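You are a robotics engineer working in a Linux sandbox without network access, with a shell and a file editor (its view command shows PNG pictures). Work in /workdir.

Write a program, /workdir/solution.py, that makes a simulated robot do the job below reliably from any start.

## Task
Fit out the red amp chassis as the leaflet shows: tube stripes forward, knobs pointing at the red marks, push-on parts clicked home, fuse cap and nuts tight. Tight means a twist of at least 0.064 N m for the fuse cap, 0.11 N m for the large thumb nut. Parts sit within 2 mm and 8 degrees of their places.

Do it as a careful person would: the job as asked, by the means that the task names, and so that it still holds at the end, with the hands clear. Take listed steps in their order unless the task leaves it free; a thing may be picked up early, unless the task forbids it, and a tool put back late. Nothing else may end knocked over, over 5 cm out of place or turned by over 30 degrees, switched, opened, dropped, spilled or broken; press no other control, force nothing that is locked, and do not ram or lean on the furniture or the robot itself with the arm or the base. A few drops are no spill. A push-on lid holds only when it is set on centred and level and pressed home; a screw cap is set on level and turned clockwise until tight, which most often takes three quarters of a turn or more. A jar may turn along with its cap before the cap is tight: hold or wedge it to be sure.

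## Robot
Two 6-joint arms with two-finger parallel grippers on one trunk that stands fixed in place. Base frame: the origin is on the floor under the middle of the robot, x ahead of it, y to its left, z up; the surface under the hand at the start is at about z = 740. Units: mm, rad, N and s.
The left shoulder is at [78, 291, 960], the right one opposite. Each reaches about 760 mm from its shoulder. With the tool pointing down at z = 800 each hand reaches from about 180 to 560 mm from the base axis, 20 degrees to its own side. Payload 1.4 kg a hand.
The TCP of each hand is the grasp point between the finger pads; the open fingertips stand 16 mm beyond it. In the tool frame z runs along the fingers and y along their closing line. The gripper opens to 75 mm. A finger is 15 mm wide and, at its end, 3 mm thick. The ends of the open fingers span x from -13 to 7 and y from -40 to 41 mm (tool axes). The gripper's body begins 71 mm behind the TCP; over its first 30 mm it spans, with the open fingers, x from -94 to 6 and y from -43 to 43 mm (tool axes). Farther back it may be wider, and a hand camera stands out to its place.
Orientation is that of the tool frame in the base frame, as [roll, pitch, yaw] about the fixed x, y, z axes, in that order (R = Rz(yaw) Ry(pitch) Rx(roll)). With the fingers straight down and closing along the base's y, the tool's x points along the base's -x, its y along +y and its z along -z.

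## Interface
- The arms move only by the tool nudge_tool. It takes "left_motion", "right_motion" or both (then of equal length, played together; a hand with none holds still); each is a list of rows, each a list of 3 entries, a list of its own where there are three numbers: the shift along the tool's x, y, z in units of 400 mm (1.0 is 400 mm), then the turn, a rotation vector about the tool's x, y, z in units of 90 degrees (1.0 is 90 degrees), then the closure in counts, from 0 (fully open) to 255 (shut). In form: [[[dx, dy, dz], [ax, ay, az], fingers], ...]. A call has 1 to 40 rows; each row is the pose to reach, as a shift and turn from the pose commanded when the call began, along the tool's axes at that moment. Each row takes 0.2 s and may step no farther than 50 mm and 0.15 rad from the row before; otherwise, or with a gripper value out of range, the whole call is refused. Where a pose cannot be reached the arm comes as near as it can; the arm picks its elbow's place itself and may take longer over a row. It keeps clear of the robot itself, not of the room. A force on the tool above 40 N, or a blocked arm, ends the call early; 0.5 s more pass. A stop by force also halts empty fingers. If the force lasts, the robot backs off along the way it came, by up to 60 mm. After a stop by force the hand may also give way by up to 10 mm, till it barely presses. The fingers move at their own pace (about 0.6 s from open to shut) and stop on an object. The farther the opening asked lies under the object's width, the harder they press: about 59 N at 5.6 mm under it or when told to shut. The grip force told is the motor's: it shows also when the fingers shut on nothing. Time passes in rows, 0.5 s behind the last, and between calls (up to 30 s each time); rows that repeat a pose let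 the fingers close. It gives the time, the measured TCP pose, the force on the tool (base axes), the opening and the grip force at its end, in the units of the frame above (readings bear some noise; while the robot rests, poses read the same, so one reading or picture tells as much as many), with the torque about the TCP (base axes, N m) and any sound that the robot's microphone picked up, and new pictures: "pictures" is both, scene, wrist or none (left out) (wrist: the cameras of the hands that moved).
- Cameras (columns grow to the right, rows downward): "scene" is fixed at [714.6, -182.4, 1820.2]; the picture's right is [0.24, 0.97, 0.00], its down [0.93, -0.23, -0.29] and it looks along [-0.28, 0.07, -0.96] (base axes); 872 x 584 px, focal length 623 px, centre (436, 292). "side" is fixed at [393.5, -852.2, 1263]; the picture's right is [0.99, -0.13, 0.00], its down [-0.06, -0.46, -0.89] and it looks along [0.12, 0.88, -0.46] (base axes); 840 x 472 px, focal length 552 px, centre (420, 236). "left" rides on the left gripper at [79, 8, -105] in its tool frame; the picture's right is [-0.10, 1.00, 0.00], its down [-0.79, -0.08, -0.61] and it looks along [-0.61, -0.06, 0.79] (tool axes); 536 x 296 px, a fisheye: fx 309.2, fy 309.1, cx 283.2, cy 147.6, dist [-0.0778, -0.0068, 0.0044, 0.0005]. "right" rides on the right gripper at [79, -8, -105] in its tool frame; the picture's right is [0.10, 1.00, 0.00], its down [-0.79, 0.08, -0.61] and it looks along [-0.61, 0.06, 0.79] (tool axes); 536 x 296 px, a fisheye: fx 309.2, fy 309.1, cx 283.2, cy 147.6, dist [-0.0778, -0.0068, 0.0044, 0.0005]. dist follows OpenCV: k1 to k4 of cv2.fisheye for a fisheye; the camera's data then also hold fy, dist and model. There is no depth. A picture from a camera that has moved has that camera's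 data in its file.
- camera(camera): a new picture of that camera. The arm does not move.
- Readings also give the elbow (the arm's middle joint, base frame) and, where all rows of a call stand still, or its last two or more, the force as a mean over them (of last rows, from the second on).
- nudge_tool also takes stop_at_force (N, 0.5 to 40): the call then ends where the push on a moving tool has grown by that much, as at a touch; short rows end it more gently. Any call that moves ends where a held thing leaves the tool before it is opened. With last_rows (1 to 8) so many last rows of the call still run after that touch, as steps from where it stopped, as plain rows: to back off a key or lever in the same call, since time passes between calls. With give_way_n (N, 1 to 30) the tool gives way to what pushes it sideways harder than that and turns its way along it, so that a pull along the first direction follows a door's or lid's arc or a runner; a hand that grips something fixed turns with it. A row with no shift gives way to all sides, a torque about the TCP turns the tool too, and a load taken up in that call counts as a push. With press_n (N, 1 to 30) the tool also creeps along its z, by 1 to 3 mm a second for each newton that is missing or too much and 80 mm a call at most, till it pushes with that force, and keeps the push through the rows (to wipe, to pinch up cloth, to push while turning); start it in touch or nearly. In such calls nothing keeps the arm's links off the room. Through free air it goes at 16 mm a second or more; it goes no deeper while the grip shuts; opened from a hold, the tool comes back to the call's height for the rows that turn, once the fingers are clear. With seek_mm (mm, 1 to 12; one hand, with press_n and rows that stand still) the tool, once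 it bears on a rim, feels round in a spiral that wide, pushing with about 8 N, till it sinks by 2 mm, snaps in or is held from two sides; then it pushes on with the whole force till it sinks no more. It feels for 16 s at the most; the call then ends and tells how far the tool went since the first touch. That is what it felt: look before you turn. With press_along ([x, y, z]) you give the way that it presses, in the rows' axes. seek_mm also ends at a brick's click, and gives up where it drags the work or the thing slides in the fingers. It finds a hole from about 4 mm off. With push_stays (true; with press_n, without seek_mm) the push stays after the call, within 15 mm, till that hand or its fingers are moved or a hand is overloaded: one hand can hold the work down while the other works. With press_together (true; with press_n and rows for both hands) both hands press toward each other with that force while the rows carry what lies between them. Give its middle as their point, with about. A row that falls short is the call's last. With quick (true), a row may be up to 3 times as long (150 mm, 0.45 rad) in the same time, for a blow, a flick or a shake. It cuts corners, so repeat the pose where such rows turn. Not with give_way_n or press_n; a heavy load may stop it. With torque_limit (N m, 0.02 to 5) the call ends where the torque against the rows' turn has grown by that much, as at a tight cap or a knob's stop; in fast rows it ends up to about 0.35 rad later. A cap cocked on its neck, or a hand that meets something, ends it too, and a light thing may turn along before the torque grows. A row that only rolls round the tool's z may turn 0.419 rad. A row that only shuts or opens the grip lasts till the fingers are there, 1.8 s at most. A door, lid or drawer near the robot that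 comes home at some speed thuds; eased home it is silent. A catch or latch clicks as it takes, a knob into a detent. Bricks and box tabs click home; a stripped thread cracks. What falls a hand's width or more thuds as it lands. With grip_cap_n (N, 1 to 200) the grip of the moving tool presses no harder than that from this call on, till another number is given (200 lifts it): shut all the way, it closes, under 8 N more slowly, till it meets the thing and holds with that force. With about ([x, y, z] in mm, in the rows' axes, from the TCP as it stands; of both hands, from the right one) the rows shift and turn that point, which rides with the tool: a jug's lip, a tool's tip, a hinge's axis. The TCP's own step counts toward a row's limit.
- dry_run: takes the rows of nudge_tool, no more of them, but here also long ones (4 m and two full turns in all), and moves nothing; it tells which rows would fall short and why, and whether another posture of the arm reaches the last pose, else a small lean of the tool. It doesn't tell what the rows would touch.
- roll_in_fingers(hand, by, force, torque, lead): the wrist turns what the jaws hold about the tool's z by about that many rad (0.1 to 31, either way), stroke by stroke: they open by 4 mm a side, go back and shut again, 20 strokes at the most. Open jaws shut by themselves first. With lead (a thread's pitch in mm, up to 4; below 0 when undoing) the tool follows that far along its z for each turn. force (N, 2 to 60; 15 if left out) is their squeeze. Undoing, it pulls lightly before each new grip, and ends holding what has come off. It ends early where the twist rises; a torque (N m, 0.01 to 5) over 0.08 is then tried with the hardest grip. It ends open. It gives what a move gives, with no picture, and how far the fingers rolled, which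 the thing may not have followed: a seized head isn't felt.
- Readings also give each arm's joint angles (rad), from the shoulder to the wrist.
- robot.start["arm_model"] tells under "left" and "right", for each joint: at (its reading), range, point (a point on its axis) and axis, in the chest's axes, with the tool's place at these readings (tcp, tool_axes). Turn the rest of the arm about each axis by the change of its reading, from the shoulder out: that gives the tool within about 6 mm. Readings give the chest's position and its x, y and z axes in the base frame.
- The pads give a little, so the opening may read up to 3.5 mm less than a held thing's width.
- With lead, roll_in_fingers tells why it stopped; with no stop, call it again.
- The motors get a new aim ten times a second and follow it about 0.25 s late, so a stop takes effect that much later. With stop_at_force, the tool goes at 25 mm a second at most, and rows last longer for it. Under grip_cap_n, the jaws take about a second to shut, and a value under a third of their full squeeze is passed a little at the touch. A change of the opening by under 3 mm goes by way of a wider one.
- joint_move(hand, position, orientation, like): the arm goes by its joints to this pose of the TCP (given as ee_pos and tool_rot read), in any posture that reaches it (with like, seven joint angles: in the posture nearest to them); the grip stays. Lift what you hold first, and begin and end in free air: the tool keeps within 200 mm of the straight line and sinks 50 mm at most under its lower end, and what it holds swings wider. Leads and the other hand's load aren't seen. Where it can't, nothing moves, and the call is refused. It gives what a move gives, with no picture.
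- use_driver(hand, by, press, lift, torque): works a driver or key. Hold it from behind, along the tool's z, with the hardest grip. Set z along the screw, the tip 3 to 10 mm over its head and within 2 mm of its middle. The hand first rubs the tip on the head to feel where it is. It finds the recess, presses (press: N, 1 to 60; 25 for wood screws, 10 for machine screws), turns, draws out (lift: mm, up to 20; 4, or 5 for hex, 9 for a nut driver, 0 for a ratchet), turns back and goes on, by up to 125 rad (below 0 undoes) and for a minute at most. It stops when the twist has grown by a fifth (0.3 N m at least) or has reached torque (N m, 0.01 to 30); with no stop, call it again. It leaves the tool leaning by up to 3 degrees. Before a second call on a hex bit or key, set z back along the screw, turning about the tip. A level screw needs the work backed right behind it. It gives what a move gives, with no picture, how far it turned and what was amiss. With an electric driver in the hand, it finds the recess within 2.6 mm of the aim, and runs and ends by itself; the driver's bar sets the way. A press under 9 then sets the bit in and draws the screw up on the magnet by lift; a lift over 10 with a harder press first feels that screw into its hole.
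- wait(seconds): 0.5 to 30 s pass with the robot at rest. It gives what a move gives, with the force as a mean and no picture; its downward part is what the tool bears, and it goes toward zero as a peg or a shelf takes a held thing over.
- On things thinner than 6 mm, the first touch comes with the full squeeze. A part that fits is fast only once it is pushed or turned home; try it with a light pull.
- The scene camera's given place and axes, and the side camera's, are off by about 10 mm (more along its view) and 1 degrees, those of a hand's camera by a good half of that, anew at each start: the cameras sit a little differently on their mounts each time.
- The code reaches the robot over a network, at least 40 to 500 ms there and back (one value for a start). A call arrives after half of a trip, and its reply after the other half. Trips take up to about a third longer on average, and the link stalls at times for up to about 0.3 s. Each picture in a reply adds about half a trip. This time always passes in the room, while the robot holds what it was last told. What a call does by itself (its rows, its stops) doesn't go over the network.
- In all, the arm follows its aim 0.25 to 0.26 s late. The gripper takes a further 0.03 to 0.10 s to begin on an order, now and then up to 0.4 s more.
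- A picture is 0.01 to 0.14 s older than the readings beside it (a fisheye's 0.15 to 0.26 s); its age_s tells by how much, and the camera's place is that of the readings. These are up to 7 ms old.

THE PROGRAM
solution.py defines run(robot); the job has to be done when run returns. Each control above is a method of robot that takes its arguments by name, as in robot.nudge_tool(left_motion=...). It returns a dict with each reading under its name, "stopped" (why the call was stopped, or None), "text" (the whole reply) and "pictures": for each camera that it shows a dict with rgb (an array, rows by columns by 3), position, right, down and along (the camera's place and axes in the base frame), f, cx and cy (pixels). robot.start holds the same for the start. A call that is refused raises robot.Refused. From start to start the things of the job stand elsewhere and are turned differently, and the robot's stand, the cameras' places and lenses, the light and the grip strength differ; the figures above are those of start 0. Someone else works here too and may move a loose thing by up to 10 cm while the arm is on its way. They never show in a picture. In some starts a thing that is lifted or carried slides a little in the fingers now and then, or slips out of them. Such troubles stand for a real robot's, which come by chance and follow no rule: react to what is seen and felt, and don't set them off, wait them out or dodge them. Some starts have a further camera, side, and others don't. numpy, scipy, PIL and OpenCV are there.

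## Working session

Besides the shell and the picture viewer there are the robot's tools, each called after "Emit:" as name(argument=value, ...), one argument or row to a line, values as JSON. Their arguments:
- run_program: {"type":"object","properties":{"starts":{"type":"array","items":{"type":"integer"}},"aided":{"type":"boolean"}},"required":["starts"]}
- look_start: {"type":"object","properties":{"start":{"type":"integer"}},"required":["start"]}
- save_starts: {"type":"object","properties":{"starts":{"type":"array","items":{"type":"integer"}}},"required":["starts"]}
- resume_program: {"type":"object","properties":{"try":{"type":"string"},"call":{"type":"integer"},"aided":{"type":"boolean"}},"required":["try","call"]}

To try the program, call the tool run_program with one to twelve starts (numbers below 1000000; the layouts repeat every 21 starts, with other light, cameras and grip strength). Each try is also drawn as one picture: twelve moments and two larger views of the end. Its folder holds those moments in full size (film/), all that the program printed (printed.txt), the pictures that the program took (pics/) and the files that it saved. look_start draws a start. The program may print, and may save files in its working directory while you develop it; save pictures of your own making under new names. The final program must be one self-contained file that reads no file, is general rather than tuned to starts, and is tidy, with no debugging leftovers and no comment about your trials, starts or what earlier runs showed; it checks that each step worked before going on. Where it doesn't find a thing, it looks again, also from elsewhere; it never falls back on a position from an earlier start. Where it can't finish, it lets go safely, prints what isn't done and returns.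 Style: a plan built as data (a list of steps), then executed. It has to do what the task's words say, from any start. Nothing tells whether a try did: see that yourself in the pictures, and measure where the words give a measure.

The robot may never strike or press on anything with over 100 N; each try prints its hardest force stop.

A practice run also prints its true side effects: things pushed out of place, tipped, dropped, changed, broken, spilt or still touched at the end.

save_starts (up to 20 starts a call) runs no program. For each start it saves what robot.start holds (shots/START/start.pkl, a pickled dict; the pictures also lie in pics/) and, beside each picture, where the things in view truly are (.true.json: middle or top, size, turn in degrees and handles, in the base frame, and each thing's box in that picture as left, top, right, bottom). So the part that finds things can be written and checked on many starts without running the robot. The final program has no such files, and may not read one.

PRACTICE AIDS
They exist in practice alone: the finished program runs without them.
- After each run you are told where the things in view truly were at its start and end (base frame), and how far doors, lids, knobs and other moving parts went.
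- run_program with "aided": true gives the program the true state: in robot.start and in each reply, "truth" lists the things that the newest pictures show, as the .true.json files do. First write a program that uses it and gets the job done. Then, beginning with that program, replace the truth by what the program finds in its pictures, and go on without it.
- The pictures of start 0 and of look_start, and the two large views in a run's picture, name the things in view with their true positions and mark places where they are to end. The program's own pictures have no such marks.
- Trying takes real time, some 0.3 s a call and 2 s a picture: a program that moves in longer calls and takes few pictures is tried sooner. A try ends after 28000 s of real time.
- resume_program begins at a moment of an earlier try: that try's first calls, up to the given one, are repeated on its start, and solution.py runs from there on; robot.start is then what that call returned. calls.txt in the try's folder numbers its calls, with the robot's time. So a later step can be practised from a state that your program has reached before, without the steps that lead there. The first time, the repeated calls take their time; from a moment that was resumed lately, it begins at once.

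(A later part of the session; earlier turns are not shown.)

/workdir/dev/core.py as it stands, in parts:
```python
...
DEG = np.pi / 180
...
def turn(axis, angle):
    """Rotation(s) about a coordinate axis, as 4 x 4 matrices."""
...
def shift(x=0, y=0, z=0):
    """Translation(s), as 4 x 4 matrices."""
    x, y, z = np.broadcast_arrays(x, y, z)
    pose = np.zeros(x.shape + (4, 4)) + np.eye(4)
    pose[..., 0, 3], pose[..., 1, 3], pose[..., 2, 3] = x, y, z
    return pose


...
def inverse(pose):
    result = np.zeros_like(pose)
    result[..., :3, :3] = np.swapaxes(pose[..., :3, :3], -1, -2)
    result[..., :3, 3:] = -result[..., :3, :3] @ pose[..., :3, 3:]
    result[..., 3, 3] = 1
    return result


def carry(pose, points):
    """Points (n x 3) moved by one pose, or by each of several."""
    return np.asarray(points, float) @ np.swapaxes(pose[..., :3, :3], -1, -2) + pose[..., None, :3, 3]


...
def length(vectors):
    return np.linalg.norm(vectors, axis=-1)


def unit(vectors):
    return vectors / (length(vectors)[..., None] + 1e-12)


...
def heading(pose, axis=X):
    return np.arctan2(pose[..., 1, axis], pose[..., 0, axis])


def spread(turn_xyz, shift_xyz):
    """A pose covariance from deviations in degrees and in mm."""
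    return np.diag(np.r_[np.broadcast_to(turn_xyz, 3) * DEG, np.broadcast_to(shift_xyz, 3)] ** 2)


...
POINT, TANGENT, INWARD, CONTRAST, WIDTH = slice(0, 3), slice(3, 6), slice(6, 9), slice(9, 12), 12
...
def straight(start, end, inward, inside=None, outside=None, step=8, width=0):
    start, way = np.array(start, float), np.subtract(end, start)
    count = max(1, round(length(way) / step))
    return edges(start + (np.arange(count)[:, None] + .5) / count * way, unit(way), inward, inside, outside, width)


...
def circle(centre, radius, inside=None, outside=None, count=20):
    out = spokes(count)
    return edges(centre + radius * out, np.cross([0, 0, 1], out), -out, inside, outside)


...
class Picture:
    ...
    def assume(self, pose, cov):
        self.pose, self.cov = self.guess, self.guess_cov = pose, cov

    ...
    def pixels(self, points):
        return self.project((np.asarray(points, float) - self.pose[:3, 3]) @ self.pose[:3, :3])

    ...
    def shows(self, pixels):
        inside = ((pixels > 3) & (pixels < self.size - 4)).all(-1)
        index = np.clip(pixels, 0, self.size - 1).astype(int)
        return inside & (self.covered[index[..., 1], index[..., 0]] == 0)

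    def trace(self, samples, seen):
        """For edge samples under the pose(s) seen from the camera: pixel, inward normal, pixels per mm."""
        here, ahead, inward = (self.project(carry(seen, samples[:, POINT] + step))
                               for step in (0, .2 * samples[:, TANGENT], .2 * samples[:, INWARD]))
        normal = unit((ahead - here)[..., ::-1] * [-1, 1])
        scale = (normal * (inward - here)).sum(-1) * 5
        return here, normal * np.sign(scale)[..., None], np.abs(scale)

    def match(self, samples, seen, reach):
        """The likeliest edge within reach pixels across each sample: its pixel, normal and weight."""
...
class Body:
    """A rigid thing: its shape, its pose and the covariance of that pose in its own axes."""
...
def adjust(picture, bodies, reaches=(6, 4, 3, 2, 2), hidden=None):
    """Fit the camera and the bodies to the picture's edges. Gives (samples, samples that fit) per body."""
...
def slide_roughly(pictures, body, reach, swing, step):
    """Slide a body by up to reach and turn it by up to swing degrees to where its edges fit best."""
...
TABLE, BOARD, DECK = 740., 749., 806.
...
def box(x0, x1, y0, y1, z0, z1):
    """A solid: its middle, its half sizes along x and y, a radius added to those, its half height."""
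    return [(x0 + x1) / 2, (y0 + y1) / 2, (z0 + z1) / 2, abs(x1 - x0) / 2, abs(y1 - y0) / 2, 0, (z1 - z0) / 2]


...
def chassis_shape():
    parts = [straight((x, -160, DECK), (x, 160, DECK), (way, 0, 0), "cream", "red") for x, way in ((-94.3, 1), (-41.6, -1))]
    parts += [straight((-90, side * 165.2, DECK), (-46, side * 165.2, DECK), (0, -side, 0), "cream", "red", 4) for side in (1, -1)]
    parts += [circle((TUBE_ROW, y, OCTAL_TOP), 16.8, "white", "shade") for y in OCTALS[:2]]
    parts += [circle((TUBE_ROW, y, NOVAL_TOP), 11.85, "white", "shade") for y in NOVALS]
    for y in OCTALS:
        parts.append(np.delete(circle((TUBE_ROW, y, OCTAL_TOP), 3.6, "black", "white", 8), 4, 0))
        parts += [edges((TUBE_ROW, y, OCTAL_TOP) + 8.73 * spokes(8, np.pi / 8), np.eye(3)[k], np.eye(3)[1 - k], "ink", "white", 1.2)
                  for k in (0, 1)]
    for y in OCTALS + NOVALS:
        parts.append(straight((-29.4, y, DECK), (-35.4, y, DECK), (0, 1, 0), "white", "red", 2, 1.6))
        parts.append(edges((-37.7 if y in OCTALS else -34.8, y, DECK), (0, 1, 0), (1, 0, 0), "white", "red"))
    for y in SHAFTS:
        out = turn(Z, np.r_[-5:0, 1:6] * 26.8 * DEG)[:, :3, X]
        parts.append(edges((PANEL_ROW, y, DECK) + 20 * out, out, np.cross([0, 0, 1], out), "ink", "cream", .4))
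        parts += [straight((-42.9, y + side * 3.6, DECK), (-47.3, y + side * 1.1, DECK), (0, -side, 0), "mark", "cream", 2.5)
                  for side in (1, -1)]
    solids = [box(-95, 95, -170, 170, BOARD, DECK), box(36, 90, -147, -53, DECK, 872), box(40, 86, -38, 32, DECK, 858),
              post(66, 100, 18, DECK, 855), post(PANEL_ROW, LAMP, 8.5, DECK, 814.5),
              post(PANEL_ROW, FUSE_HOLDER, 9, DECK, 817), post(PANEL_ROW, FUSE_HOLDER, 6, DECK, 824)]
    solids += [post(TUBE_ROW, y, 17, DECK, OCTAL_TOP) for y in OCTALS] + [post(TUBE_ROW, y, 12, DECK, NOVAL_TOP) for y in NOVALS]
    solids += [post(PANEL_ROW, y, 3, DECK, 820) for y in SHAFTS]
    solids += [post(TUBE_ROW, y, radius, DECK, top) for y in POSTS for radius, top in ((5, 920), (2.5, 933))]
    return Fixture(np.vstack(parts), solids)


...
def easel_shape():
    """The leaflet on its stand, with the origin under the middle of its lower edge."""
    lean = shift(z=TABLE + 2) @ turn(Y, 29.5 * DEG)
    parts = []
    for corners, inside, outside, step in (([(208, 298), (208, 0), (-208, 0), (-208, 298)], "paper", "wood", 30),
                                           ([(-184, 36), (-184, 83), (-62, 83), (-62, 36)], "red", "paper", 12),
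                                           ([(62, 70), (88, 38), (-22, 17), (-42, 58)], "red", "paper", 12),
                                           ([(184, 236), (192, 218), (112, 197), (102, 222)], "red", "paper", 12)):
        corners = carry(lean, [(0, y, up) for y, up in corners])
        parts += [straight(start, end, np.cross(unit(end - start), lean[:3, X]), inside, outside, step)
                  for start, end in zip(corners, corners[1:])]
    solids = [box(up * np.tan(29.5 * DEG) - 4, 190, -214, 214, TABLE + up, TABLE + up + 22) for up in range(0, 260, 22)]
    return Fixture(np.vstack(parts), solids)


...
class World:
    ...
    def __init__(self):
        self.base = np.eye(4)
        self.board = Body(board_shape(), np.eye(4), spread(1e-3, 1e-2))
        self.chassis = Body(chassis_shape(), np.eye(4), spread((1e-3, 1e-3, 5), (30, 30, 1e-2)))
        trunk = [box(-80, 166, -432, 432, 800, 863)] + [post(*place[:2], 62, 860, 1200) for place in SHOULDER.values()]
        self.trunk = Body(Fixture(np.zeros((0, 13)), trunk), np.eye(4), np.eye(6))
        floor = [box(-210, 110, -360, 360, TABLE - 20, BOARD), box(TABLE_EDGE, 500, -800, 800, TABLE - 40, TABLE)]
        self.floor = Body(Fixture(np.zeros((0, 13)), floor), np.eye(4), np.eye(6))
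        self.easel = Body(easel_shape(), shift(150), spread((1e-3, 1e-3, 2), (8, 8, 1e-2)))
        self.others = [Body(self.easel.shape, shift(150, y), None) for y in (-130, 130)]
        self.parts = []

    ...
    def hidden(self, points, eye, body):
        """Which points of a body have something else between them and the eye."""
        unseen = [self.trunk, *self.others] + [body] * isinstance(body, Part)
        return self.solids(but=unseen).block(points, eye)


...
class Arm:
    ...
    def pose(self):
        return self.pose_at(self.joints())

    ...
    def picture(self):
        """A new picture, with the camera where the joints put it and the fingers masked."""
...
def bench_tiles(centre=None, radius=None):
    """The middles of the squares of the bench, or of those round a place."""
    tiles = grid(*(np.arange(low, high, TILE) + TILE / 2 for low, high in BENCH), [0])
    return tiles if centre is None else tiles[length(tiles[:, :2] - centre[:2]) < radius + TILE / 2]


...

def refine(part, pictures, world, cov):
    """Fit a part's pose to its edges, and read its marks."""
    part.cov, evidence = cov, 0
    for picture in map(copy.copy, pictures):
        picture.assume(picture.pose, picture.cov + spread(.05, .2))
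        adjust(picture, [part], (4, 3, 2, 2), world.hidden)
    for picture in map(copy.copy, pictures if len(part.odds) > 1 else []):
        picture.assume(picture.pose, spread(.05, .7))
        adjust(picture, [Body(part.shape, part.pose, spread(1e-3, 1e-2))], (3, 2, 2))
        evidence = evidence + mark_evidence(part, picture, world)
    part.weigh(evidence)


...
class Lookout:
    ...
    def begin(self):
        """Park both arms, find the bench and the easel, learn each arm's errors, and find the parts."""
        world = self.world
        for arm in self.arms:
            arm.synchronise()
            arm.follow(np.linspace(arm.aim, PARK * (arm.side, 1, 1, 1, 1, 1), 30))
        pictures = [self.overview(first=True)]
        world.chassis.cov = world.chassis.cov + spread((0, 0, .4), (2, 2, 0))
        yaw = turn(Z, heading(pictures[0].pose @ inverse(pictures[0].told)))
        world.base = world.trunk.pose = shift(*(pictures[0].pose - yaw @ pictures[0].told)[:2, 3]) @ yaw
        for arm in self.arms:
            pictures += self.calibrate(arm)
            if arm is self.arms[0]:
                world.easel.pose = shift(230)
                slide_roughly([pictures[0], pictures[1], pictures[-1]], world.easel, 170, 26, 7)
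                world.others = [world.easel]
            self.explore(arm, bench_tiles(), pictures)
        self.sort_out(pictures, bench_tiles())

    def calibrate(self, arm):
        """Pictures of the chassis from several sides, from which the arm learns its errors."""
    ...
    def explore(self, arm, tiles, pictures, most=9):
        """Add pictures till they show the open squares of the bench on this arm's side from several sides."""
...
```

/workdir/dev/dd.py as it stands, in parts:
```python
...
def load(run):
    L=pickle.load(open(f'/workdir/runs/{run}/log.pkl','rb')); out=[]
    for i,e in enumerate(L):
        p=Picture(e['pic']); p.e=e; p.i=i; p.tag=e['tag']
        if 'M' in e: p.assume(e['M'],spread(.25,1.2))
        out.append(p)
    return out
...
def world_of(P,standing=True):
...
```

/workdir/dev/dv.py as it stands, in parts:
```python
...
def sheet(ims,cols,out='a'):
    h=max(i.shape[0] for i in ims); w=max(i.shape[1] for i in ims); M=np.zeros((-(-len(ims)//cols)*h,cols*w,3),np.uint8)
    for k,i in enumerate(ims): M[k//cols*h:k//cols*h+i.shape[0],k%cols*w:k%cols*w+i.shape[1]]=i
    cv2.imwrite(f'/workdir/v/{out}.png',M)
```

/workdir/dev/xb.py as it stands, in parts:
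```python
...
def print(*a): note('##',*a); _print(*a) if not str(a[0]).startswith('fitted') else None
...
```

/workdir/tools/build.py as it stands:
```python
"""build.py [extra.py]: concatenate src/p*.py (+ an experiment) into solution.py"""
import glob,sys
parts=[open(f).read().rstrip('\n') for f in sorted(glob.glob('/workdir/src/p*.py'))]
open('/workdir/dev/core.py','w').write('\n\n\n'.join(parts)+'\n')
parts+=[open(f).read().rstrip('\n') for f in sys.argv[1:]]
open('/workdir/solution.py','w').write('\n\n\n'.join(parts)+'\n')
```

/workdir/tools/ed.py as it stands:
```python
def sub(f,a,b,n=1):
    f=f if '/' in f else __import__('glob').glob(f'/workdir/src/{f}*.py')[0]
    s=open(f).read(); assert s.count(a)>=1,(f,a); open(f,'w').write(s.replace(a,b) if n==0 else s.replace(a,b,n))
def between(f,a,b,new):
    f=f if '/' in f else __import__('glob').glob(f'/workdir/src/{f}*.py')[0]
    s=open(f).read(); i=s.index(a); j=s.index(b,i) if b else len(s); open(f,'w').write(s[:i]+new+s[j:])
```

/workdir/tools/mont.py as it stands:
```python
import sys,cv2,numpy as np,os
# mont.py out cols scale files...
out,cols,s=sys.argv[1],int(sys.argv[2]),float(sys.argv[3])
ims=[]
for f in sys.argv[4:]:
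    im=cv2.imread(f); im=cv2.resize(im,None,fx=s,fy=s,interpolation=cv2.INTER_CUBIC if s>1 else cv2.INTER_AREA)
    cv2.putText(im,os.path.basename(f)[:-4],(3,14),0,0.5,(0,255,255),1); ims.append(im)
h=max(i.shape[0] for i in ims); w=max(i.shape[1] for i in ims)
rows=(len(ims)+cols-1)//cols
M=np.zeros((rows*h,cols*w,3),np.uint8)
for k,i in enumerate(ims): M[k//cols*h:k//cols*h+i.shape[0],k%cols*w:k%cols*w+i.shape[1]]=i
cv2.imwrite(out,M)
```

View /workdir/v/t.png

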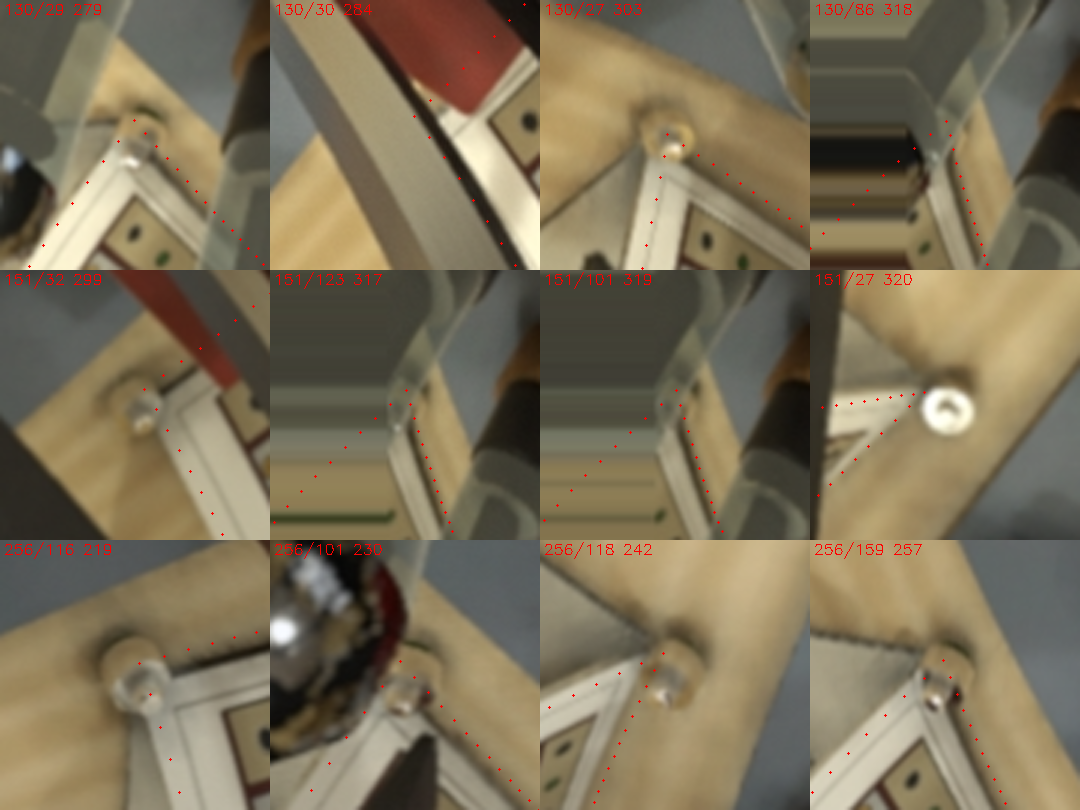

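```bash
cd /workdir && grep -n "^def adjust" -A62 src/p2*; grep -n "^def slide_roughly" -A16 src/p2*; cat > dev/t15.py <<'E'
from b1 import *
for st in sys.argv[1:]:
  E=pickle.load(open(glob.glob('/workdir/dev/bench/s_*_%s.pkl'%st)[0],'rb')); last=[e for e in E if 'parts' in e][-1]; w=world_of(last); w.parts=[]; a=w.easel.pose; s=''
  for lap in range(1):
   for e in E:
    p=picture(e); p.assume(p.pose,p.cov+spread(.05,.2)); c=adjust(p,[w.easel],(8,6,4,3,2,2),w.hidden); s+=' %d/%d'%(c[0][1],c[0][0])
  print(st,a[:2,3],'%.1f'%(heading(a)/DEG),'->',w.easel.pose[:3,3],'%.1f'%(heading(w.easel.pose)/DEG),s)
E
python3 tools/build.py; cd dev; python3 t15.py 130 151 256 134 155 260 112 259 136 157
```

```text
158:def adjust(picture, bodies, reaches=(6, 4, 3, 2, 2), hidden=None):
159-    """Fit the camera and the bodies to the picture's edges. Gives (samples, samples that fit) per body."""
160-    members = [picture] + bodies
161-    priors = [picture.guess] + [body.pose for body in bodies]
162-    gains = [np.linalg.inv(cov) for cov in [picture.guess_cov] + [body.cov for body in bodies]]
163-    blocks = [slice(6 * k, 6 * k + 6) for k in range(len(members))]
164-    outlines = [None] * len(bodies)
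165-    for stage, reach in enumerate(reaches):
166-        matches = []
167-        for k, body in enumerate(bodies):
168-            seen = inverse(picture.pose) @ body.pose
169-            if stage in (0, len(reaches) - 2):
170-                samples = body.shape.outline(inverse(seen)[:3, 3])
171-                here, _, scale = picture.trace(samples, seen)
172-                samples = samples[picture.shows(here) & (scale > .1) & (carry(seen, samples[:, POINT])[:, 2] > 20)]
173-                if hidden:
174-                    samples = samples[~hidden(carry(body.pose, samples[:, POINT]), picture.pose[:3, 3], body)]
175-                outlines[k] = samples
176-            matches.append((outlines[k][:, POINT], *picture.match(outlines[k], seen, reach)))
177-        for _ in range(3):
178-            system, pull, counts = np.zeros((6 * len(members),) * 2), np.zeros(6 * len(members)), []
179-            for member, prior, gain, block in zip(members, priors, gains, blocks):
180-                system[block, block] = gain
181-                pull[block] = gain @ untwist(inverse(prior) @ member.pose)
182-            for body, (points, found, normal, weight), block in zip(bodies, matches, blocks[1:]):
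183-                seen = inverse(picture.pose) @ body.pose
184-                local = carry(seen, points)
185-                misses = ((picture.project(local + np.eye(4, 3, -1)[:, None] * .01) - found) * normal).sum(-1)
186-                miss, slope = misses[0], (misses[1:] - misses[0]).T / .01
187-                rows = np.zeros((len(points), len(pull)))
188-                rows[:, :6] = -np.c_[np.cross(local, slope), slope]
189-                rows[:, block] = np.c_[np.cross(points, slope @ seen[:3, :3]), slope @ seen[:3, :3]]
190-                trust = weight / (1 + (miss / (.25 * reach)) ** 2) / (.45 * reach) ** 2
191-                system += rows.T @ (rows * trust[:, None])
192-                pull += rows.T @ (trust * miss)
193-                counts.append((len(points), float((weight * (np.abs(miss) < 1)).sum())))
194-            change = -np.linalg.solve(system, pull)
195-            for member, block in zip(members, blocks):
196-                member.pose = member.pose @ twist(change[block])
197-    cov = np.linalg.inv(system)
198-    for member, block in zip(members, blocks):
199-        member.cov = cov[block, block]
200-    return counts
201-
202-
203-def grid(*axes):
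204-    return np.stack(np.meshgrid(*axes, indexing="ij"), -1).reshape(-1, len(axes))
205-
206-
207-def aim_roughly(picture, bodies, swing, roll):
208-    """Turn the camera's estimate by up to swing and roll degrees to where the bodies' edges fit best."""
209-    steps = np.arange(-swing * DEG, swing * DEG, 4 / picture.focal)
210-    turns = twist(grid(steps, steps, np.arange(-roll, roll + .1, 1.5) * DEG, [0], [0], [0]))
211-    score = np.zeros(len(turns))
212-    for body in bodies:
213-        seen = inverse(picture.pose) @ body.pose
214-        samples = body.shape.outline(inverse(seen)[:3, 3])
215-        samples = samples[(samples[:, WIDTH] == 0) & (carry(seen, samples[:, POINT])[:, 2] > 20)][::2]
216-        for first in range(0, len(turns), 1000):
217-            score[first:first + 1000] += picture.agreement(samples, inverse(turns[first:first + 1000]) @ seen)
218-    picture.pose = picture.pose @ turns[score.argmax()]
219-
220-
221:def slide_roughly(pictures, body, reach, swing, step):
222-    """Slide a body by up to reach and turn it by up to swing degrees to where its edges fit best."""
223-    steps = np.arange(-(reach // step), reach // step + 1) * step
224-    x, y, yaw = grid(steps, steps, np.arange(-swing, swing + .1, 2) * DEG).T
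225-    poses = shift(x, y) @ body.pose @ turn(Z, yaw)
226-    score = np.zeros(len(poses))
227-    for picture in pictures:
228-        samples = body.shape.outline(carry(inverse(body.pose), [picture.pose[:3, 3]])[0])
229-        samples = samples[samples[:, WIDTH] == 0]
230-        samples = samples[::len(samples) // 80 + 1]
231-        for first in range(0, len(poses), 1000):
232-            score[first:first + 1000] += picture.agreement(samples, inverse(picture.pose) @ poses[first:first + 1000])
233-    body.pose = poses[score.argmax()]
130 [181.   7.] -10.0 -> [180.7   3.3  -0. ] -9.5  55/79 4/17 9/24 7/16 12/22 0/5 0/0 0/4 9/24 0/0 0/1 8/26 30/51 0/0 6/10 22/29 11/21 5/8 0/0 0/6 0/2 0/0 20/37 4/7 0/2 29/55 0/0
151 [181.   7.] -10.0 -> [184.    7.9  -0. ] -10.3  31/79 5/18 4/26 17/24 8/24 0/5 0/0 1/16 0/0 4/7 23/47 0/0 3/5 0/0 13/19 12/28 12/36 8/10 0/0 0/11 0/0 6/16 30/59 1/6 0/0 10/27 37/62
256 [181.   7.] -10.0 -> [180.2   3.2  -0. ] -9.1  47/77 12/19 9/19 5/25 12/16 0/5 0/7 0/0 0/2 8/24 0/0 0/0 7/28 16/38 4/8 17/28 14/39 7/11 0/0 0/0 7/20 9/11 6/14 19/50 0/0 0/0 25/41
134 [ 181. -105.] -2.0 -> [ 182.4 -105.1    0. ] -2.8  39/62 7/15 1/20 3/5 1/22 2/4 17/37 3/6 27/50 0/7 15/17 0/0 31/52 9/26 5/12 21/35 23/32 8/19 18/21 0/0 5/10 11/34 0/0 11/26 5/10 1/4 21/52
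155 [ 181. -105.] -2.0 -> [ 178.6 -106.    -0. ] -1.6  42/73 3/10 1/15 5/10 1/16 3/21 0/0 9/29 26/40 0/0 34/58 0/6 0/0 0/6 7/10 23/35 32/43 15/23 0/0 15/27 1/2 0/0 19/37 21/46 1/3 0/1 31/66
260 [181. -98.] -4.0 -> [182.2 -99.6   0. ] -3.4  41/78 6/10 7/17 4/7 3/14 3/4 2/2 18/36 1/4 11/21 3/5 23/45 12/16 0/0 4/11 13/38 16/49 3/20 0/4 13/33 4/15 17/52 16/56 23/48 0/0 19/39 0/4
112 [181. -35.] -8.0 -> [181.4 -32.8  -0. ] -9.0  47/77 8/17 8/17 7/11 9/17 2/12 0/0 6/30 0/4 0/0 4/7 1/4 0/0 22/44 11/17 19/29 15/38 6/8 7/10 0/0 31/49 17/22 23/56 19/22 2/11 0/2 1/2
259 [188. -28.] -12.0 -> [187.1 -32.5  -0. ] -10.8  41/61 1/15 1/21 5/13 6/21 7/31 1/8 0/0 18/42 0/19 6/7 12/29 6/12 21/51 8/13 22/32 19/40 4/8 20/28 13/19 13/16 1/6 25/61 19/19 25/39 0/0 19/32
136 [146.  63.] -6.0 -> [146.1  59.3  -0. ] -5.1  35/61 8/20 10/18 11/22 15/19 0/2 4/5 21/47 0/2 6/13 0/5 8/15 0/0 0/4 6/7 11/19 6/20 1/4 0/0 0/0 10/11 10/10 0/0 0/2 10/15 12/20 10/10
157 [146.  63.] -6.0 -> [149.2  59.5  -0. ] -6.3  37/61 8/16 10/27 8/39 9/22 0/0 7/19 0/5 5/12 12/38 1/6 17/41 0/24 2/2 5/5 10/14 9/18 4/4 0/0 10/11 26/38 0/0 0/1 0/0 0/0 0/1 0/0
```

```bash
cd /workdir && sed -n 1,157p src/p2* | grep -n "def agreement" -B42 -A14; grep -n "^COLOURS" -A6 src/p*; cat > dev/t16.py <<'E'
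from b1 import *
ims=[]
for st in sys.argv[1:]:
  E=pickle.load(open(glob.glob('/workdir/dev/bench/s_*_%s.pkl'%st)[0],'rb')); last=[e for e in E if 'parts' in e][-1]; w=world_of(last); w.parts=[]; P=[picture(e) for e in E]
  slide_roughly(P,w.easel,8,2,2)
  lean=w.easel.pose@shift(z=TABLE+2)@turn(Y,29.5*DEG); ys,us=np.meshgrid(np.arange(240,-240,-1.),np.arange(330,-30,-1.)); pts=carry(lean,np.c_[0*ys.ravel(),ys.ravel(),us.ravel()]); C=[]
  for p in P:
    px=p.pixels(pts); ok=p.shows(px)&(carry(inverse(p.pose),pts)[:,2]>20); C.append((ok.mean()*abs(unit(p.pose[:3,3]-pts.mean(0))@lean[:3,0]),p,px))
  for s,p,px in sorted(C,key=lambda c:-c[0])[:2]:
    im=cv2.remap(p.rgb,np.float32(px[:,0].reshape(ys.shape)),np.float32(px[:,1].reshape(ys.shape)),cv2.INTER_CUBIC)
    for _,y,u in carry(inverse(lean)@w.easel.pose,w.easel.shape.samples[:,POINT]): cv2.circle(im,(int(240-y),int(330-u)),1,(0,0,255),-1)
    ims.append(im)
sheet(ims,'t.png',2,1)
E
cd dev; python3 t16.py 130 155
```

```text
92-                angle = radius / self.bending(angle)
93-        rays = np.concatenate([flat * (np.sin(angle) / radius)[..., None], np.cos(angle)[..., None]], -1)
94-        return rays @ self.pose[:3, :3].T
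95-
96-    def hits(self, pixels, height):
97-        rays = self.rays(pixels)
98-        return self.pose[:3, 3] + rays * (height - self.pose[2, 3]) / np.minimum(rays[..., 2:], -1e-3)
99-
100-    def shows(self, pixels):
101-        inside = ((pixels > 3) & (pixels < self.size - 4)).all(-1)
102-        index = np.clip(pixels, 0, self.size - 1).astype(int)
103-        return inside & (self.covered[index[..., 1], index[..., 0]] == 0)
104-
105-    def trace(self, samples, seen):
106-        """For edge samples under the pose(s) seen from the camera: pixel, inward normal, pixels per mm."""
107-        here, ahead, inward = (self.project(carry(seen, samples[:, POINT] + step))
108-                               for step in (0, .2 * samples[:, TANGENT], .2 * samples[:, INWARD]))
109-        normal = unit((ahead - here)[..., ::-1] * [-1, 1])
110-        scale = (normal * (inward - here)).sum(-1) * 5
111-        return here, normal * np.sign(scale)[..., None], np.abs(scale)
112-
113-    def match(self, samples, seen, reach):
114-        """The likeliest edge within reach pixels across each sample: its pixel, normal and weight."""
115-        here, normal, scale = self.trace(samples, seen)
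116-        steps = np.arange(-reach - 4, reach + 4.01, .5)
117-        profile = sample(self.sharp, here[:, None] + steps[:, None] * normal[:, None])
118-        size = length(samples[:, CONTRAST])[:, None]
119-        value = (profile * samples[:, None, CONTRAST]).sum(-1) / np.maximum(size, .01) ** 2
120-        narrow = value[:, 8:-8] - (value[:, 4:-12] + value[:, 12:-4]) / 2
121-        broad = (value[:, 7:-9] + value[:, 8:-8] + value[:, 9:-7]) / 3 - (value[:, :-16] + value[:, 16:]) / 2
122-        span = (samples[:, WIDTH] * scale)[:, None]
123-        response = np.select([size == 0, span == 0, span < 2.2],
124-                             [length(profile[:, 10:-6] - profile[:, 6:-10]), value[:, 10:-6] - value[:, 6:-10], narrow],
125-                             broad)
126-        steps, before, middle, after = steps[9:-9], response[:, :-2], response[:, 1:-1], response[:, 2:]
127-        merit = np.where((middle >= before) & (middle > after),
128-                         np.minimum(middle, .5) * (1 - .5 * (steps / reach) ** 2), -1)
129-        best = np.arange(len(samples)), merit.argmax(1)
130-        before, middle, after = before[best], middle[best], after[best]
131-        offset = steps[best[1]] + np.clip(.25 * (before - after) / np.minimum(before - 2 * middle + after, -1e-6), -.5, .5)
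132-        return here + offset[:, None] * normal, normal, np.where(merit[best] > .06, np.minimum(middle / .3, 1), 0)
133-
134:    def agreement(self, samples, seen):
135-        """How well step edges fit under each of many poses, forgiving a few pixels."""
136-        here, normal, _ = self.trace(samples, seen)
137-        contrast = samples[:, CONTRAST] / (length(samples[:, CONTRAST])[:, None] ** 2 + 1e-9)
138-        soft = cv2.GaussianBlur(self.sharp, (0, 0), 1.9)
139-        step = sample(soft, here + 3 * normal) - sample(soft, here - 3 * normal)
140-        return (np.clip((step * contrast).sum(-1), 0, .7) * self.shows(here)).sum(-1)
141-
142-    def evidence(self):
143-        """What this picture alone says of its camera: a pose and the information on it."""
144-        gain = np.linalg.inv(self.cov)
145-        information = gain - np.linalg.inv(self.guess_cov) + np.linalg.inv(spread(20, 100))
146-        offset = np.linalg.solve(information, gain @ untwist(inverse(self.guess) @ self.pose))
147-        return self.guess @ twist(offset), information
148-
src/p2_pictures.py:3:COLOURS = dict(red=(110, 35, 28), cream=(190, 175, 115), white=(205, 190, 150), board=(85, 88, 88), mat=(118, 122, 122),
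src/p2_pictures.py-4-               ring=(175, 115, 58), wood=(185, 150, 90), black=(25, 22, 18), mark=(190, 40, 25),
src/p2_pictures.py-5-               ink=(90, 80, 55), shade=(60, 35, 22), bark=(110, 70, 32), hole=(45, 28, 15),
src/p2_pictures.py-6-               finger=(45, 42, 32), behind=(150, 130, 90), paper=(205, 185, 145))
src/p2_pictures.py-7-POINT, TANGENT, INWARD, CONTRAST, WIDTH = slice(0, 3), slice(3, 6), slice(6, 9), slice(9, 12), 12
src/p2_pictures.py-8-
src/p2_pictures.py-9-
```

View /workdir/v/t.png

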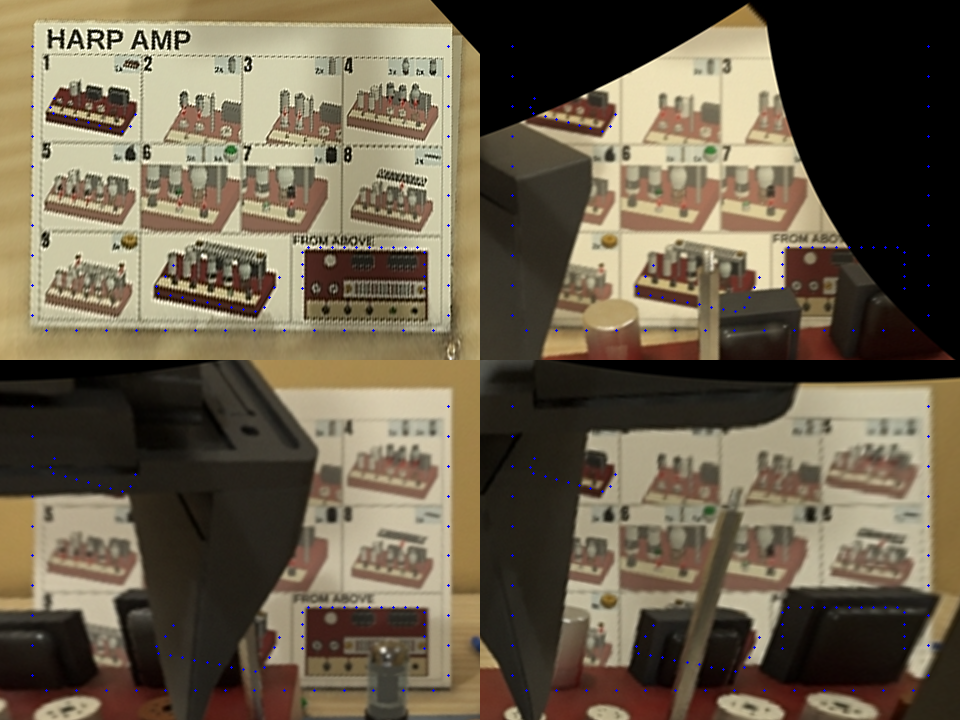

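```bash
cd /workdir && cat > dev/t17.py <<'E'
from b1 import *
import copy
def shape(lean,z0,half,top,r):
    L=shift(z=TABLE+z0)@turn(Y,lean*DEG); parts=[]
    for corners,inside,outside,step in (([(half,top),(half,0),(-half,0),(-half,top),(half,top)],"paper","wood",15),([(r[0],r[1]),(r[0],r[3]),(r[2],r[3]),(r[2],r[1]),(r[0],r[1])],"red","paper",12)):
        c=carry(L,[(0,y,u) for y,u in corners]); parts+=[straight(a,b,np.cross(unit(b-a),L[:3,X]),inside,outside,length(b-a)/(int(length(b-a)/step/4+.5)*4-.5)) for a,b in zip(c,c[1:])]
    return np.vstack(parts)
D=[]
for st in '130 151 256 134 155 260 112 259 136 157'.split():
    E=pickle.load(open(glob.glob('/workdir/dev/bench/s_*_%s.pkl'%st)[0],'rb')); w=world_of([e for e in E if 'parts' in e][-1]); w.parts=[]; P=[picture(e) for e in E]; slide_roughly(P[:1]+P[1::3],w.easel,8,2,2); D.append((st,w,P))
g=np.array([30,4,210,297,-186,10,-63,80.]); x=np.r_[g,np.ravel([(*w.easel.pose[:2,3],heading(w.easel.pose)/DEG) for _,w,_ in D])]
pose=lambda x,k: shift(*x[8+3*k:10+3*k])@turn(Z,x[10+3*k]*DEG)
for reach in (6,4,3,2):
    S=shape(*x[:4],x[4:8]); M=[]
    for k,(st,w,P) in enumerate(D):
        for p in P:
            seen=inverse(p.pose)@pose(x,k); here,_,sc=p.trace(S,seen); i=np.flatnonzero(p.shows(here)&(sc>.1)&(carry(seen,S[:,POINT])[:,2]>20))
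            if len(i): i=i[~w.hidden(carry(pose(x,k),S[i,POINT]),p.pose[:3,3],w.easel)]
            if len(i): M.append((k,p,i,*p.match(S[i],seen,reach)))
    def res(x):
        S=shape(*x[:4],x[4:8]); return np.concatenate([((p.pixels(carry(pose(x,k),S[i,POINT]))-f)*n).sum(-1)*np.sqrt(wt) for k,p,i,f,n,wt in M])
    f=least_squares(res,x,loss='cauchy',f_scale=reach/4,max_nfev=8,diff_step=None); x=f.x; print(reach,x[:8],np.median(np.abs(f.fun)))
for k,(st,_,_) in enumerate(D): print(st,x[8+3*k:11+3*k])
E
cd dev; time python3 t17.py
```

```text
Traceback (most recent call last):
  File "/workdir/dev/t17.py", line 22, in <module>
    f=least_squares(res,x,loss='cauchy',f_scale=reach/4,max_nfev=8,diff_step=None); x=f.x; print(reach,x[:8],np.median(np.abs(f.fun)))
  File "/workdir/dev/t17.py", line 21, in res
    S=shape(*x[:4],x[4:8]); return np.concatenate([((p.pixels(carry(pose(x,k),S[i,POINT]))-f)*n).sum(-1)*np.sqrt(wt) for k,p,i,f,n,wt in M])
                                                                              ~^^^^^^^^^
IndexError: index 126 is out of bounds for axis 0 with size 126

real	0m2.556s
user	0m2.358s
sys	0m0.495s
```

```bash
cd /workdir/dev && sed -i 's|length(b-a)/(int(length(b-a)/step/4+.5)\*4-.5)|length(b-a)/((24 if step==15 else 8)+.3)|' t17.py && time python3 t17.py 2>&1 | tail -16
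```

```text
6 [  30.2    5.9  210.3  300.7 -187.2   10.2  -64.7   78.4] 0.28030542504968736
4 [  30.1    6.   210.3  300.5 -187.2   10.1  -64.7   78.4] 0.2804888550462438
3 [  30.1    6.   210.3  300.5 -187.2   10.1  -64.7   78.4] 0.2747768713387221
2 [  30.2    6.   210.3  300.5 -187.2   10.1  -64.6   78.4] 0.2591543524637621
130 [186.1   5.  -10.3]
151 [185.9   5.6 -10.4]
256 [186.    5.3 -10.4]
134 [ 183.1 -103.    -2.6]
155 [ 183.1 -102.9   -2.6]
260 [ 183.4 -103.1   -2.6]
112 [187.4 -30.9 -10.5]
259 [187.7 -30.9 -10.4]
136 [150.8  61.8  -6.1]
157 [150.8  61.5  -6.2]
real	0m10.974s
user	0m12.393s
sys	0m0.455s
```

```bash
cd /workdir && cp -r src dev/src_026 && cat > /tmp/e1.py <<'E'
from ed import *
between('p3','    lean = shift(z=TABLE + 2)','        corners = carry(lean','''    lean = shift(z=TABLE + 6) @ turn(Y, 30 * DEG)
    parts = []
    for corners, inside, outside, step in (([(210, 300), (210, 0), (-210, 0), (-210, 300), (210, 300)], "paper", "wood", 25),
                                           ([(-187, 10), (-187, 78), (-65, 78), (-65, 10)], "red", "paper", 12),
                                           ([(59, 65), (85, 33), (-25, 12), (-45, 53)], "red", "paper", 16),
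                                           ([(181, 231), (189, 213), (109, 192), (99, 217)], "red", "paper", 16)):
''')
between('p3','    solids = [box(up * np.tan(29.5','    return Fixture','''    levels = 262 * np.linspace(0, 1, 18) ** 1.7
    solids = [box(low * np.tan(30 * DEG), 190, -211, 211, TABLE + low, TABLE + 6 + high) for low, high in zip(levels, levels[1:])]
''')
between('p7','def refine(part','    for picture in map(copy.copy, pictures if','''def fit_edges(body, pictures, world, cov, reaches=(4, 3, 2, 2)):
    body.cov = cov
    for picture in map(copy.copy, pictures):
        picture.assume(picture.pose, picture.cov + spread(.05, .2))
        adjust(picture, [body], reaches, world.hidden)


def refine(part, pictures, world, cov):
    """Fit a part's pose to its edges, and read its marks."""
    fit_edges(part, pictures, world, cov)
    evidence = 0
''')
sub('p8','''            self.explore(arm, bench_tiles(), pictures)
''','''            self.explore(arm, bench_tiles(), pictures)
        for reaches in (9, 7), (6, 4), (3, 2):
            fit_edges(world.easel, pictures, world, spread((1e-3, 1e-3, 2), (8, 8, 1e-2)), reaches)
''')
sub('p4','Body(easel_shape(), shift(150), spread((1e-3, 1e-3, 2), (8, 8, 1e-2)))','Body(easel_shape(), shift(230), None)')
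sub('p8','''                world.easel.pose = shift(230)
''','')
E
PYTHONPATH=tools python3 /tmp/e1.py && python3 tools/build.py && cat > dev/t15.py <<'E'
from b1 import *
def one(f):
  cv2.setNumThreads(1); E=pickle.load(open(f,'rb')); last=[e for e in E if 'parts' in e][-1]; w=world_of(last); w.parts=[]; P=[picture(e) for e in E]; t0=time.process_time()
  w.easel.pose=shift(230); slide_roughly([P[0],P[1],P[4]],w.easel,170,26,7); a=w.easel.pose
  for reaches in (9,7),(6,4),(3,2): fit_edges(w.easel,P,w,spread((1e-3,1e-3,2),(8,8,1e-2)),reaches)
  print(f[-10:-4],a[:2,3],'%.1f'%(heading(a)/DEG),'->',w.easel.pose[:2,3],'%.1f'%(heading(w.easel.pose)/DEG),'%.0fs'%(time.process_time()-t0),flush=True); return f[-7:-4],w.easel.pose
with mp.Pool(2) as pool: pickle.dump(dict(pool.map(one,sorted(glob.glob('bench/s_*.pkl')),1)),open('easels.pkl','wb'))
E
cd dev; python3 t15.py | sort | paste - - ; cat b2.py
```

```text
00_105 [230. -63.] 14.0 -> [227.5 -64.4] 14.6 3s	00_126 [230. -63.] 14.0 -> [227.9 -64.4] 14.6 3s
00_147 [230. -63.] 14.0 -> [227.4 -63.9] 14.6 3s	00_252 [230. -63.] 14.0 -> [227.8 -64.6] 14.6 3s
01_106 [ 216. -119.] 0.0 -> [ 214.3 -117.8] -0.3 3s	01_127 [ 216. -112.] -2.0 -> [ 213.6 -117.6] -0.3 3s
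01_148 [ 216. -112.] -2.0 -> [ 213.7 -117.7] -0.3 3s	01_253 [ 209. -112.] 0.0 -> [ 213.7 -117.3] -0.4 3s
02_107 [258. -91.] -16.0 -> [253.9 -98.1] -14.0 3s	02_254 [251. -98.] -14.0 -> [254.2 -97.8] -13.9 3s
03_108 [258. 119.] -8.0 -> [260.5 120.4] -8.7 3s	03_255 [258. 119.] -8.0 -> [260.4 120.5] -8.7 3s
04_130 [188.   7.] -10.0 -> [185.9   5.1] -10.2 3s	04_151 [188.   7.] -10.0 -> [186.    5.6] -10.3 3s
04_256 [188.   7.] -10.0 -> [185.8   5.3] -10.3 3s	05_131 [265. -98.] 16.0 -> [ 262.9 -101.7] 16.3 3s
05_152 [265. -98.] 16.0 -> [ 262.9 -101.9] 16.3 3s	05_257 [265. -98.] 16.0 -> [ 263.  -102.3] 16.3 3s
06_111 [202.  84.] -16.0 -> [198.4  78.8] -15.4 3s	06_258 [202.  84.] -16.0 -> [198.7  78.7] -15.4 3s
07_112 [188. -28.] -10.0 -> [187.5 -30.9] -10.4 3s	07_259 [188. -28.] -10.0 -> [187.7 -30.8] -10.4 3s
08_134 [ 181. -105.] -2.0 -> [ 183.3 -103. ] -2.6 3s	08_155 [ 181. -105.] -2.0 -> [ 183.2 -102.9] -2.6 3s
08_260 [188. -98.] -4.0 -> [ 183.1 -102.8] -2.7 3s	09_135 [244.  42.] -6.0 -> [240.5  40.9] -6.0 3s
09_156 [237.  42.] -6.0 -> [240.4  40.7] -6.0 3s	10_136 [153.  63.] -6.0 -> [151.2  61.7] -6.0 3s
10_157 [153.  63.] -6.0 -> [151.2  61.7] -6.1 3s	11_137 [265.  63.] -18.0 -> [265.8  60.6] -18.3 3s
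12_138 [251. 126.] -14.0 -> [253.3 121.8] -13.8 3s	13_139 [265. -91.] -6.0 -> [262.1 -91.5] -5.4 3s
13_160 [258. -91.] -4.0 -> [262.1 -91.6] -5.4 3s	14_140 [237.   0.] 8.0 -> [239.2  -2.9] 8.8 3s
14_161 [237.   0.] 8.0 -> [239.2  -2.9] 8.8 3s	15_141 [209. -21.] 2.0 -> [209.5 -22.6] 1.2 3s
18_123 [237. -63.] -18.0 -> [235.  -64.7] -17.9 3s	19_124 [244. -35.] 0.0 -> [245.2 -40.5] 0.1 3s
"""b2.py [starts] : close-look benchmark: scores of true and false suspects"""
from b1 import *
def one(f):
    cv2.setNumThreads(1); out=[]; seen=[]
    for name,centre,E,res in pickle.load(open(f,'rb')):
        kind=KINDS[name]; T=[(length(m-centre),m,t) for k,m,t in truths(E) if k is kind]; d,m,t=min(T,key=lambda x:x[0],default=(999,None,None)); true=d<25
        if true and t<3 and on_board(m) and kind is not JEWEL or kind is GUARD: continue
        if true and t<3 and kind in(POWER,RECTIFIER): continue
        if sum(k is kind and length(c-centre)<25 for k,c in seen)>=2: continue
        seen.append((kind,centre)); w=world_of(E[-1]); P=[picture(e) for e in E]
        near=[o for o in w.parts if length(o.middle-centre)<45 and not o.fitted and o.shape is not DISH]
        if not any(o.shape is kind for o in near): continue
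        rest=[o for o in w.parts if o not in near]; t0=time.process_time()
        S=[Scan(p,w,rest,centre) for p in P]; found=find_parts(S,[o.shape for o in near],bench_tiles(centre,32),near,len(P)>2)
        same=min((o for o in found if o.shape is kind),key=lambda o:length(o.middle-centre),default=None)
        ok=bool(same and true and length(same.middle-m)<8)
        out.append((name,true,ok,same.score if same else 0,len(P),os.path.basename(f)[2:-4],centre.round(),t,same and round(tilt_of(same.pose)/DEG),E[0]['i']))
    return out
if __name__=='__main__':
    F=sorted(glob.glob('/workdir/dev/bench/i_*.pkl')); F=[f for f in F if len(sys.argv)<2 or f[:-4].split('_')[-1] in sys.argv[1:]]
    with mp.Pool(2) as pool: R=[r for o in pool.imap(one,F) for r in o]
    pickle.dump(R,open('/tmp/b2.pkl','wb'))
    for name in sorted({r[0] for r in R}):
        print(name,'least',KINDS[name].least)
        print('   true ',' '.join('%.0f%s'%(r[3],'' if abs(r[8]-r[7])<15 or name=='shield' else '(t%d/%d %s)'%(r[8],r[7],r[5])) for r in sorted(R,key=lambda r:r[3]) if r[0]==name and r[2]))
        print('   wrong',' '.join('%.0f(%s #%d)'%(r[3],r[5],r[9]) for r in sorted(R,key=lambda r:r[3]) if r[0]==name and r[1] and not r[2]))
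        print('   false',' '.join('%.0f'%r[3]+('(%s #%d %d,%d)'%(r[5],r[9],*r[6][:2]) if r[3]>KINDS[name].least else '') for r in sorted(R,key=lambda r:r[3]) if r[0]==name and not r[1]))
```

```bash
cd /workdir; cd dev; python3 - <<'E'
import pickle,glob
EA=pickle.load(open('easels.pkl','rb'))
for f in glob.glob('bench/?_*.pkl'):
    D=pickle.load(open(f,'rb')); es=D if '/s_' in f else [e for d in D for e in d[2]]
    for e in es:
        if 'easel' in e: e['easel']=EA[f[-7:-4]]
    pickle.dump(D,open(f,'wb'))
E
time python3 b1.py 130 151 256 134 155 260 136 157; python3 t13.py 130 jewel 138 -202;  python3 t13.py 256 jewel 138 -202; python3 t13.py 151 jewel 138 -202; cd ..; python3 tools/mont.py v/t.png 1 1 v/t13_130.png v/t13_256.png v/t13_151.png
```

```text
04_130 27s | FALSE jewel [ -99 -300] s3 | MISS jewel [ 138 -202] t180
04_151 27s | jewel s5 d6 t158/180
04_256 26s | jewel s9 d2 t158/180
08_134 27s
08_155 21s
08_260 21s
10_136 28s
10_157 22s
bad 2
[ 138. -202.  749.] 180 [ 4. -3.  1.  1.  2.  1. -9.] [180.  90. 137.  49.  49.  49.   0.]
[ 138. -202.  749.] 180 [ 9.  2. -2. -3. -5. -0.  2.] [180.   0.  49.  90.  49.  49.   0.]
[ 138. -202.  749.] 180 [ 4. -4. -1. -2. -1.  1. -3.] [180.  49.  90.   0.  90. 137.   0.]
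real	1m43.367s
user	3m19.041s
sys	0m1.225s
```

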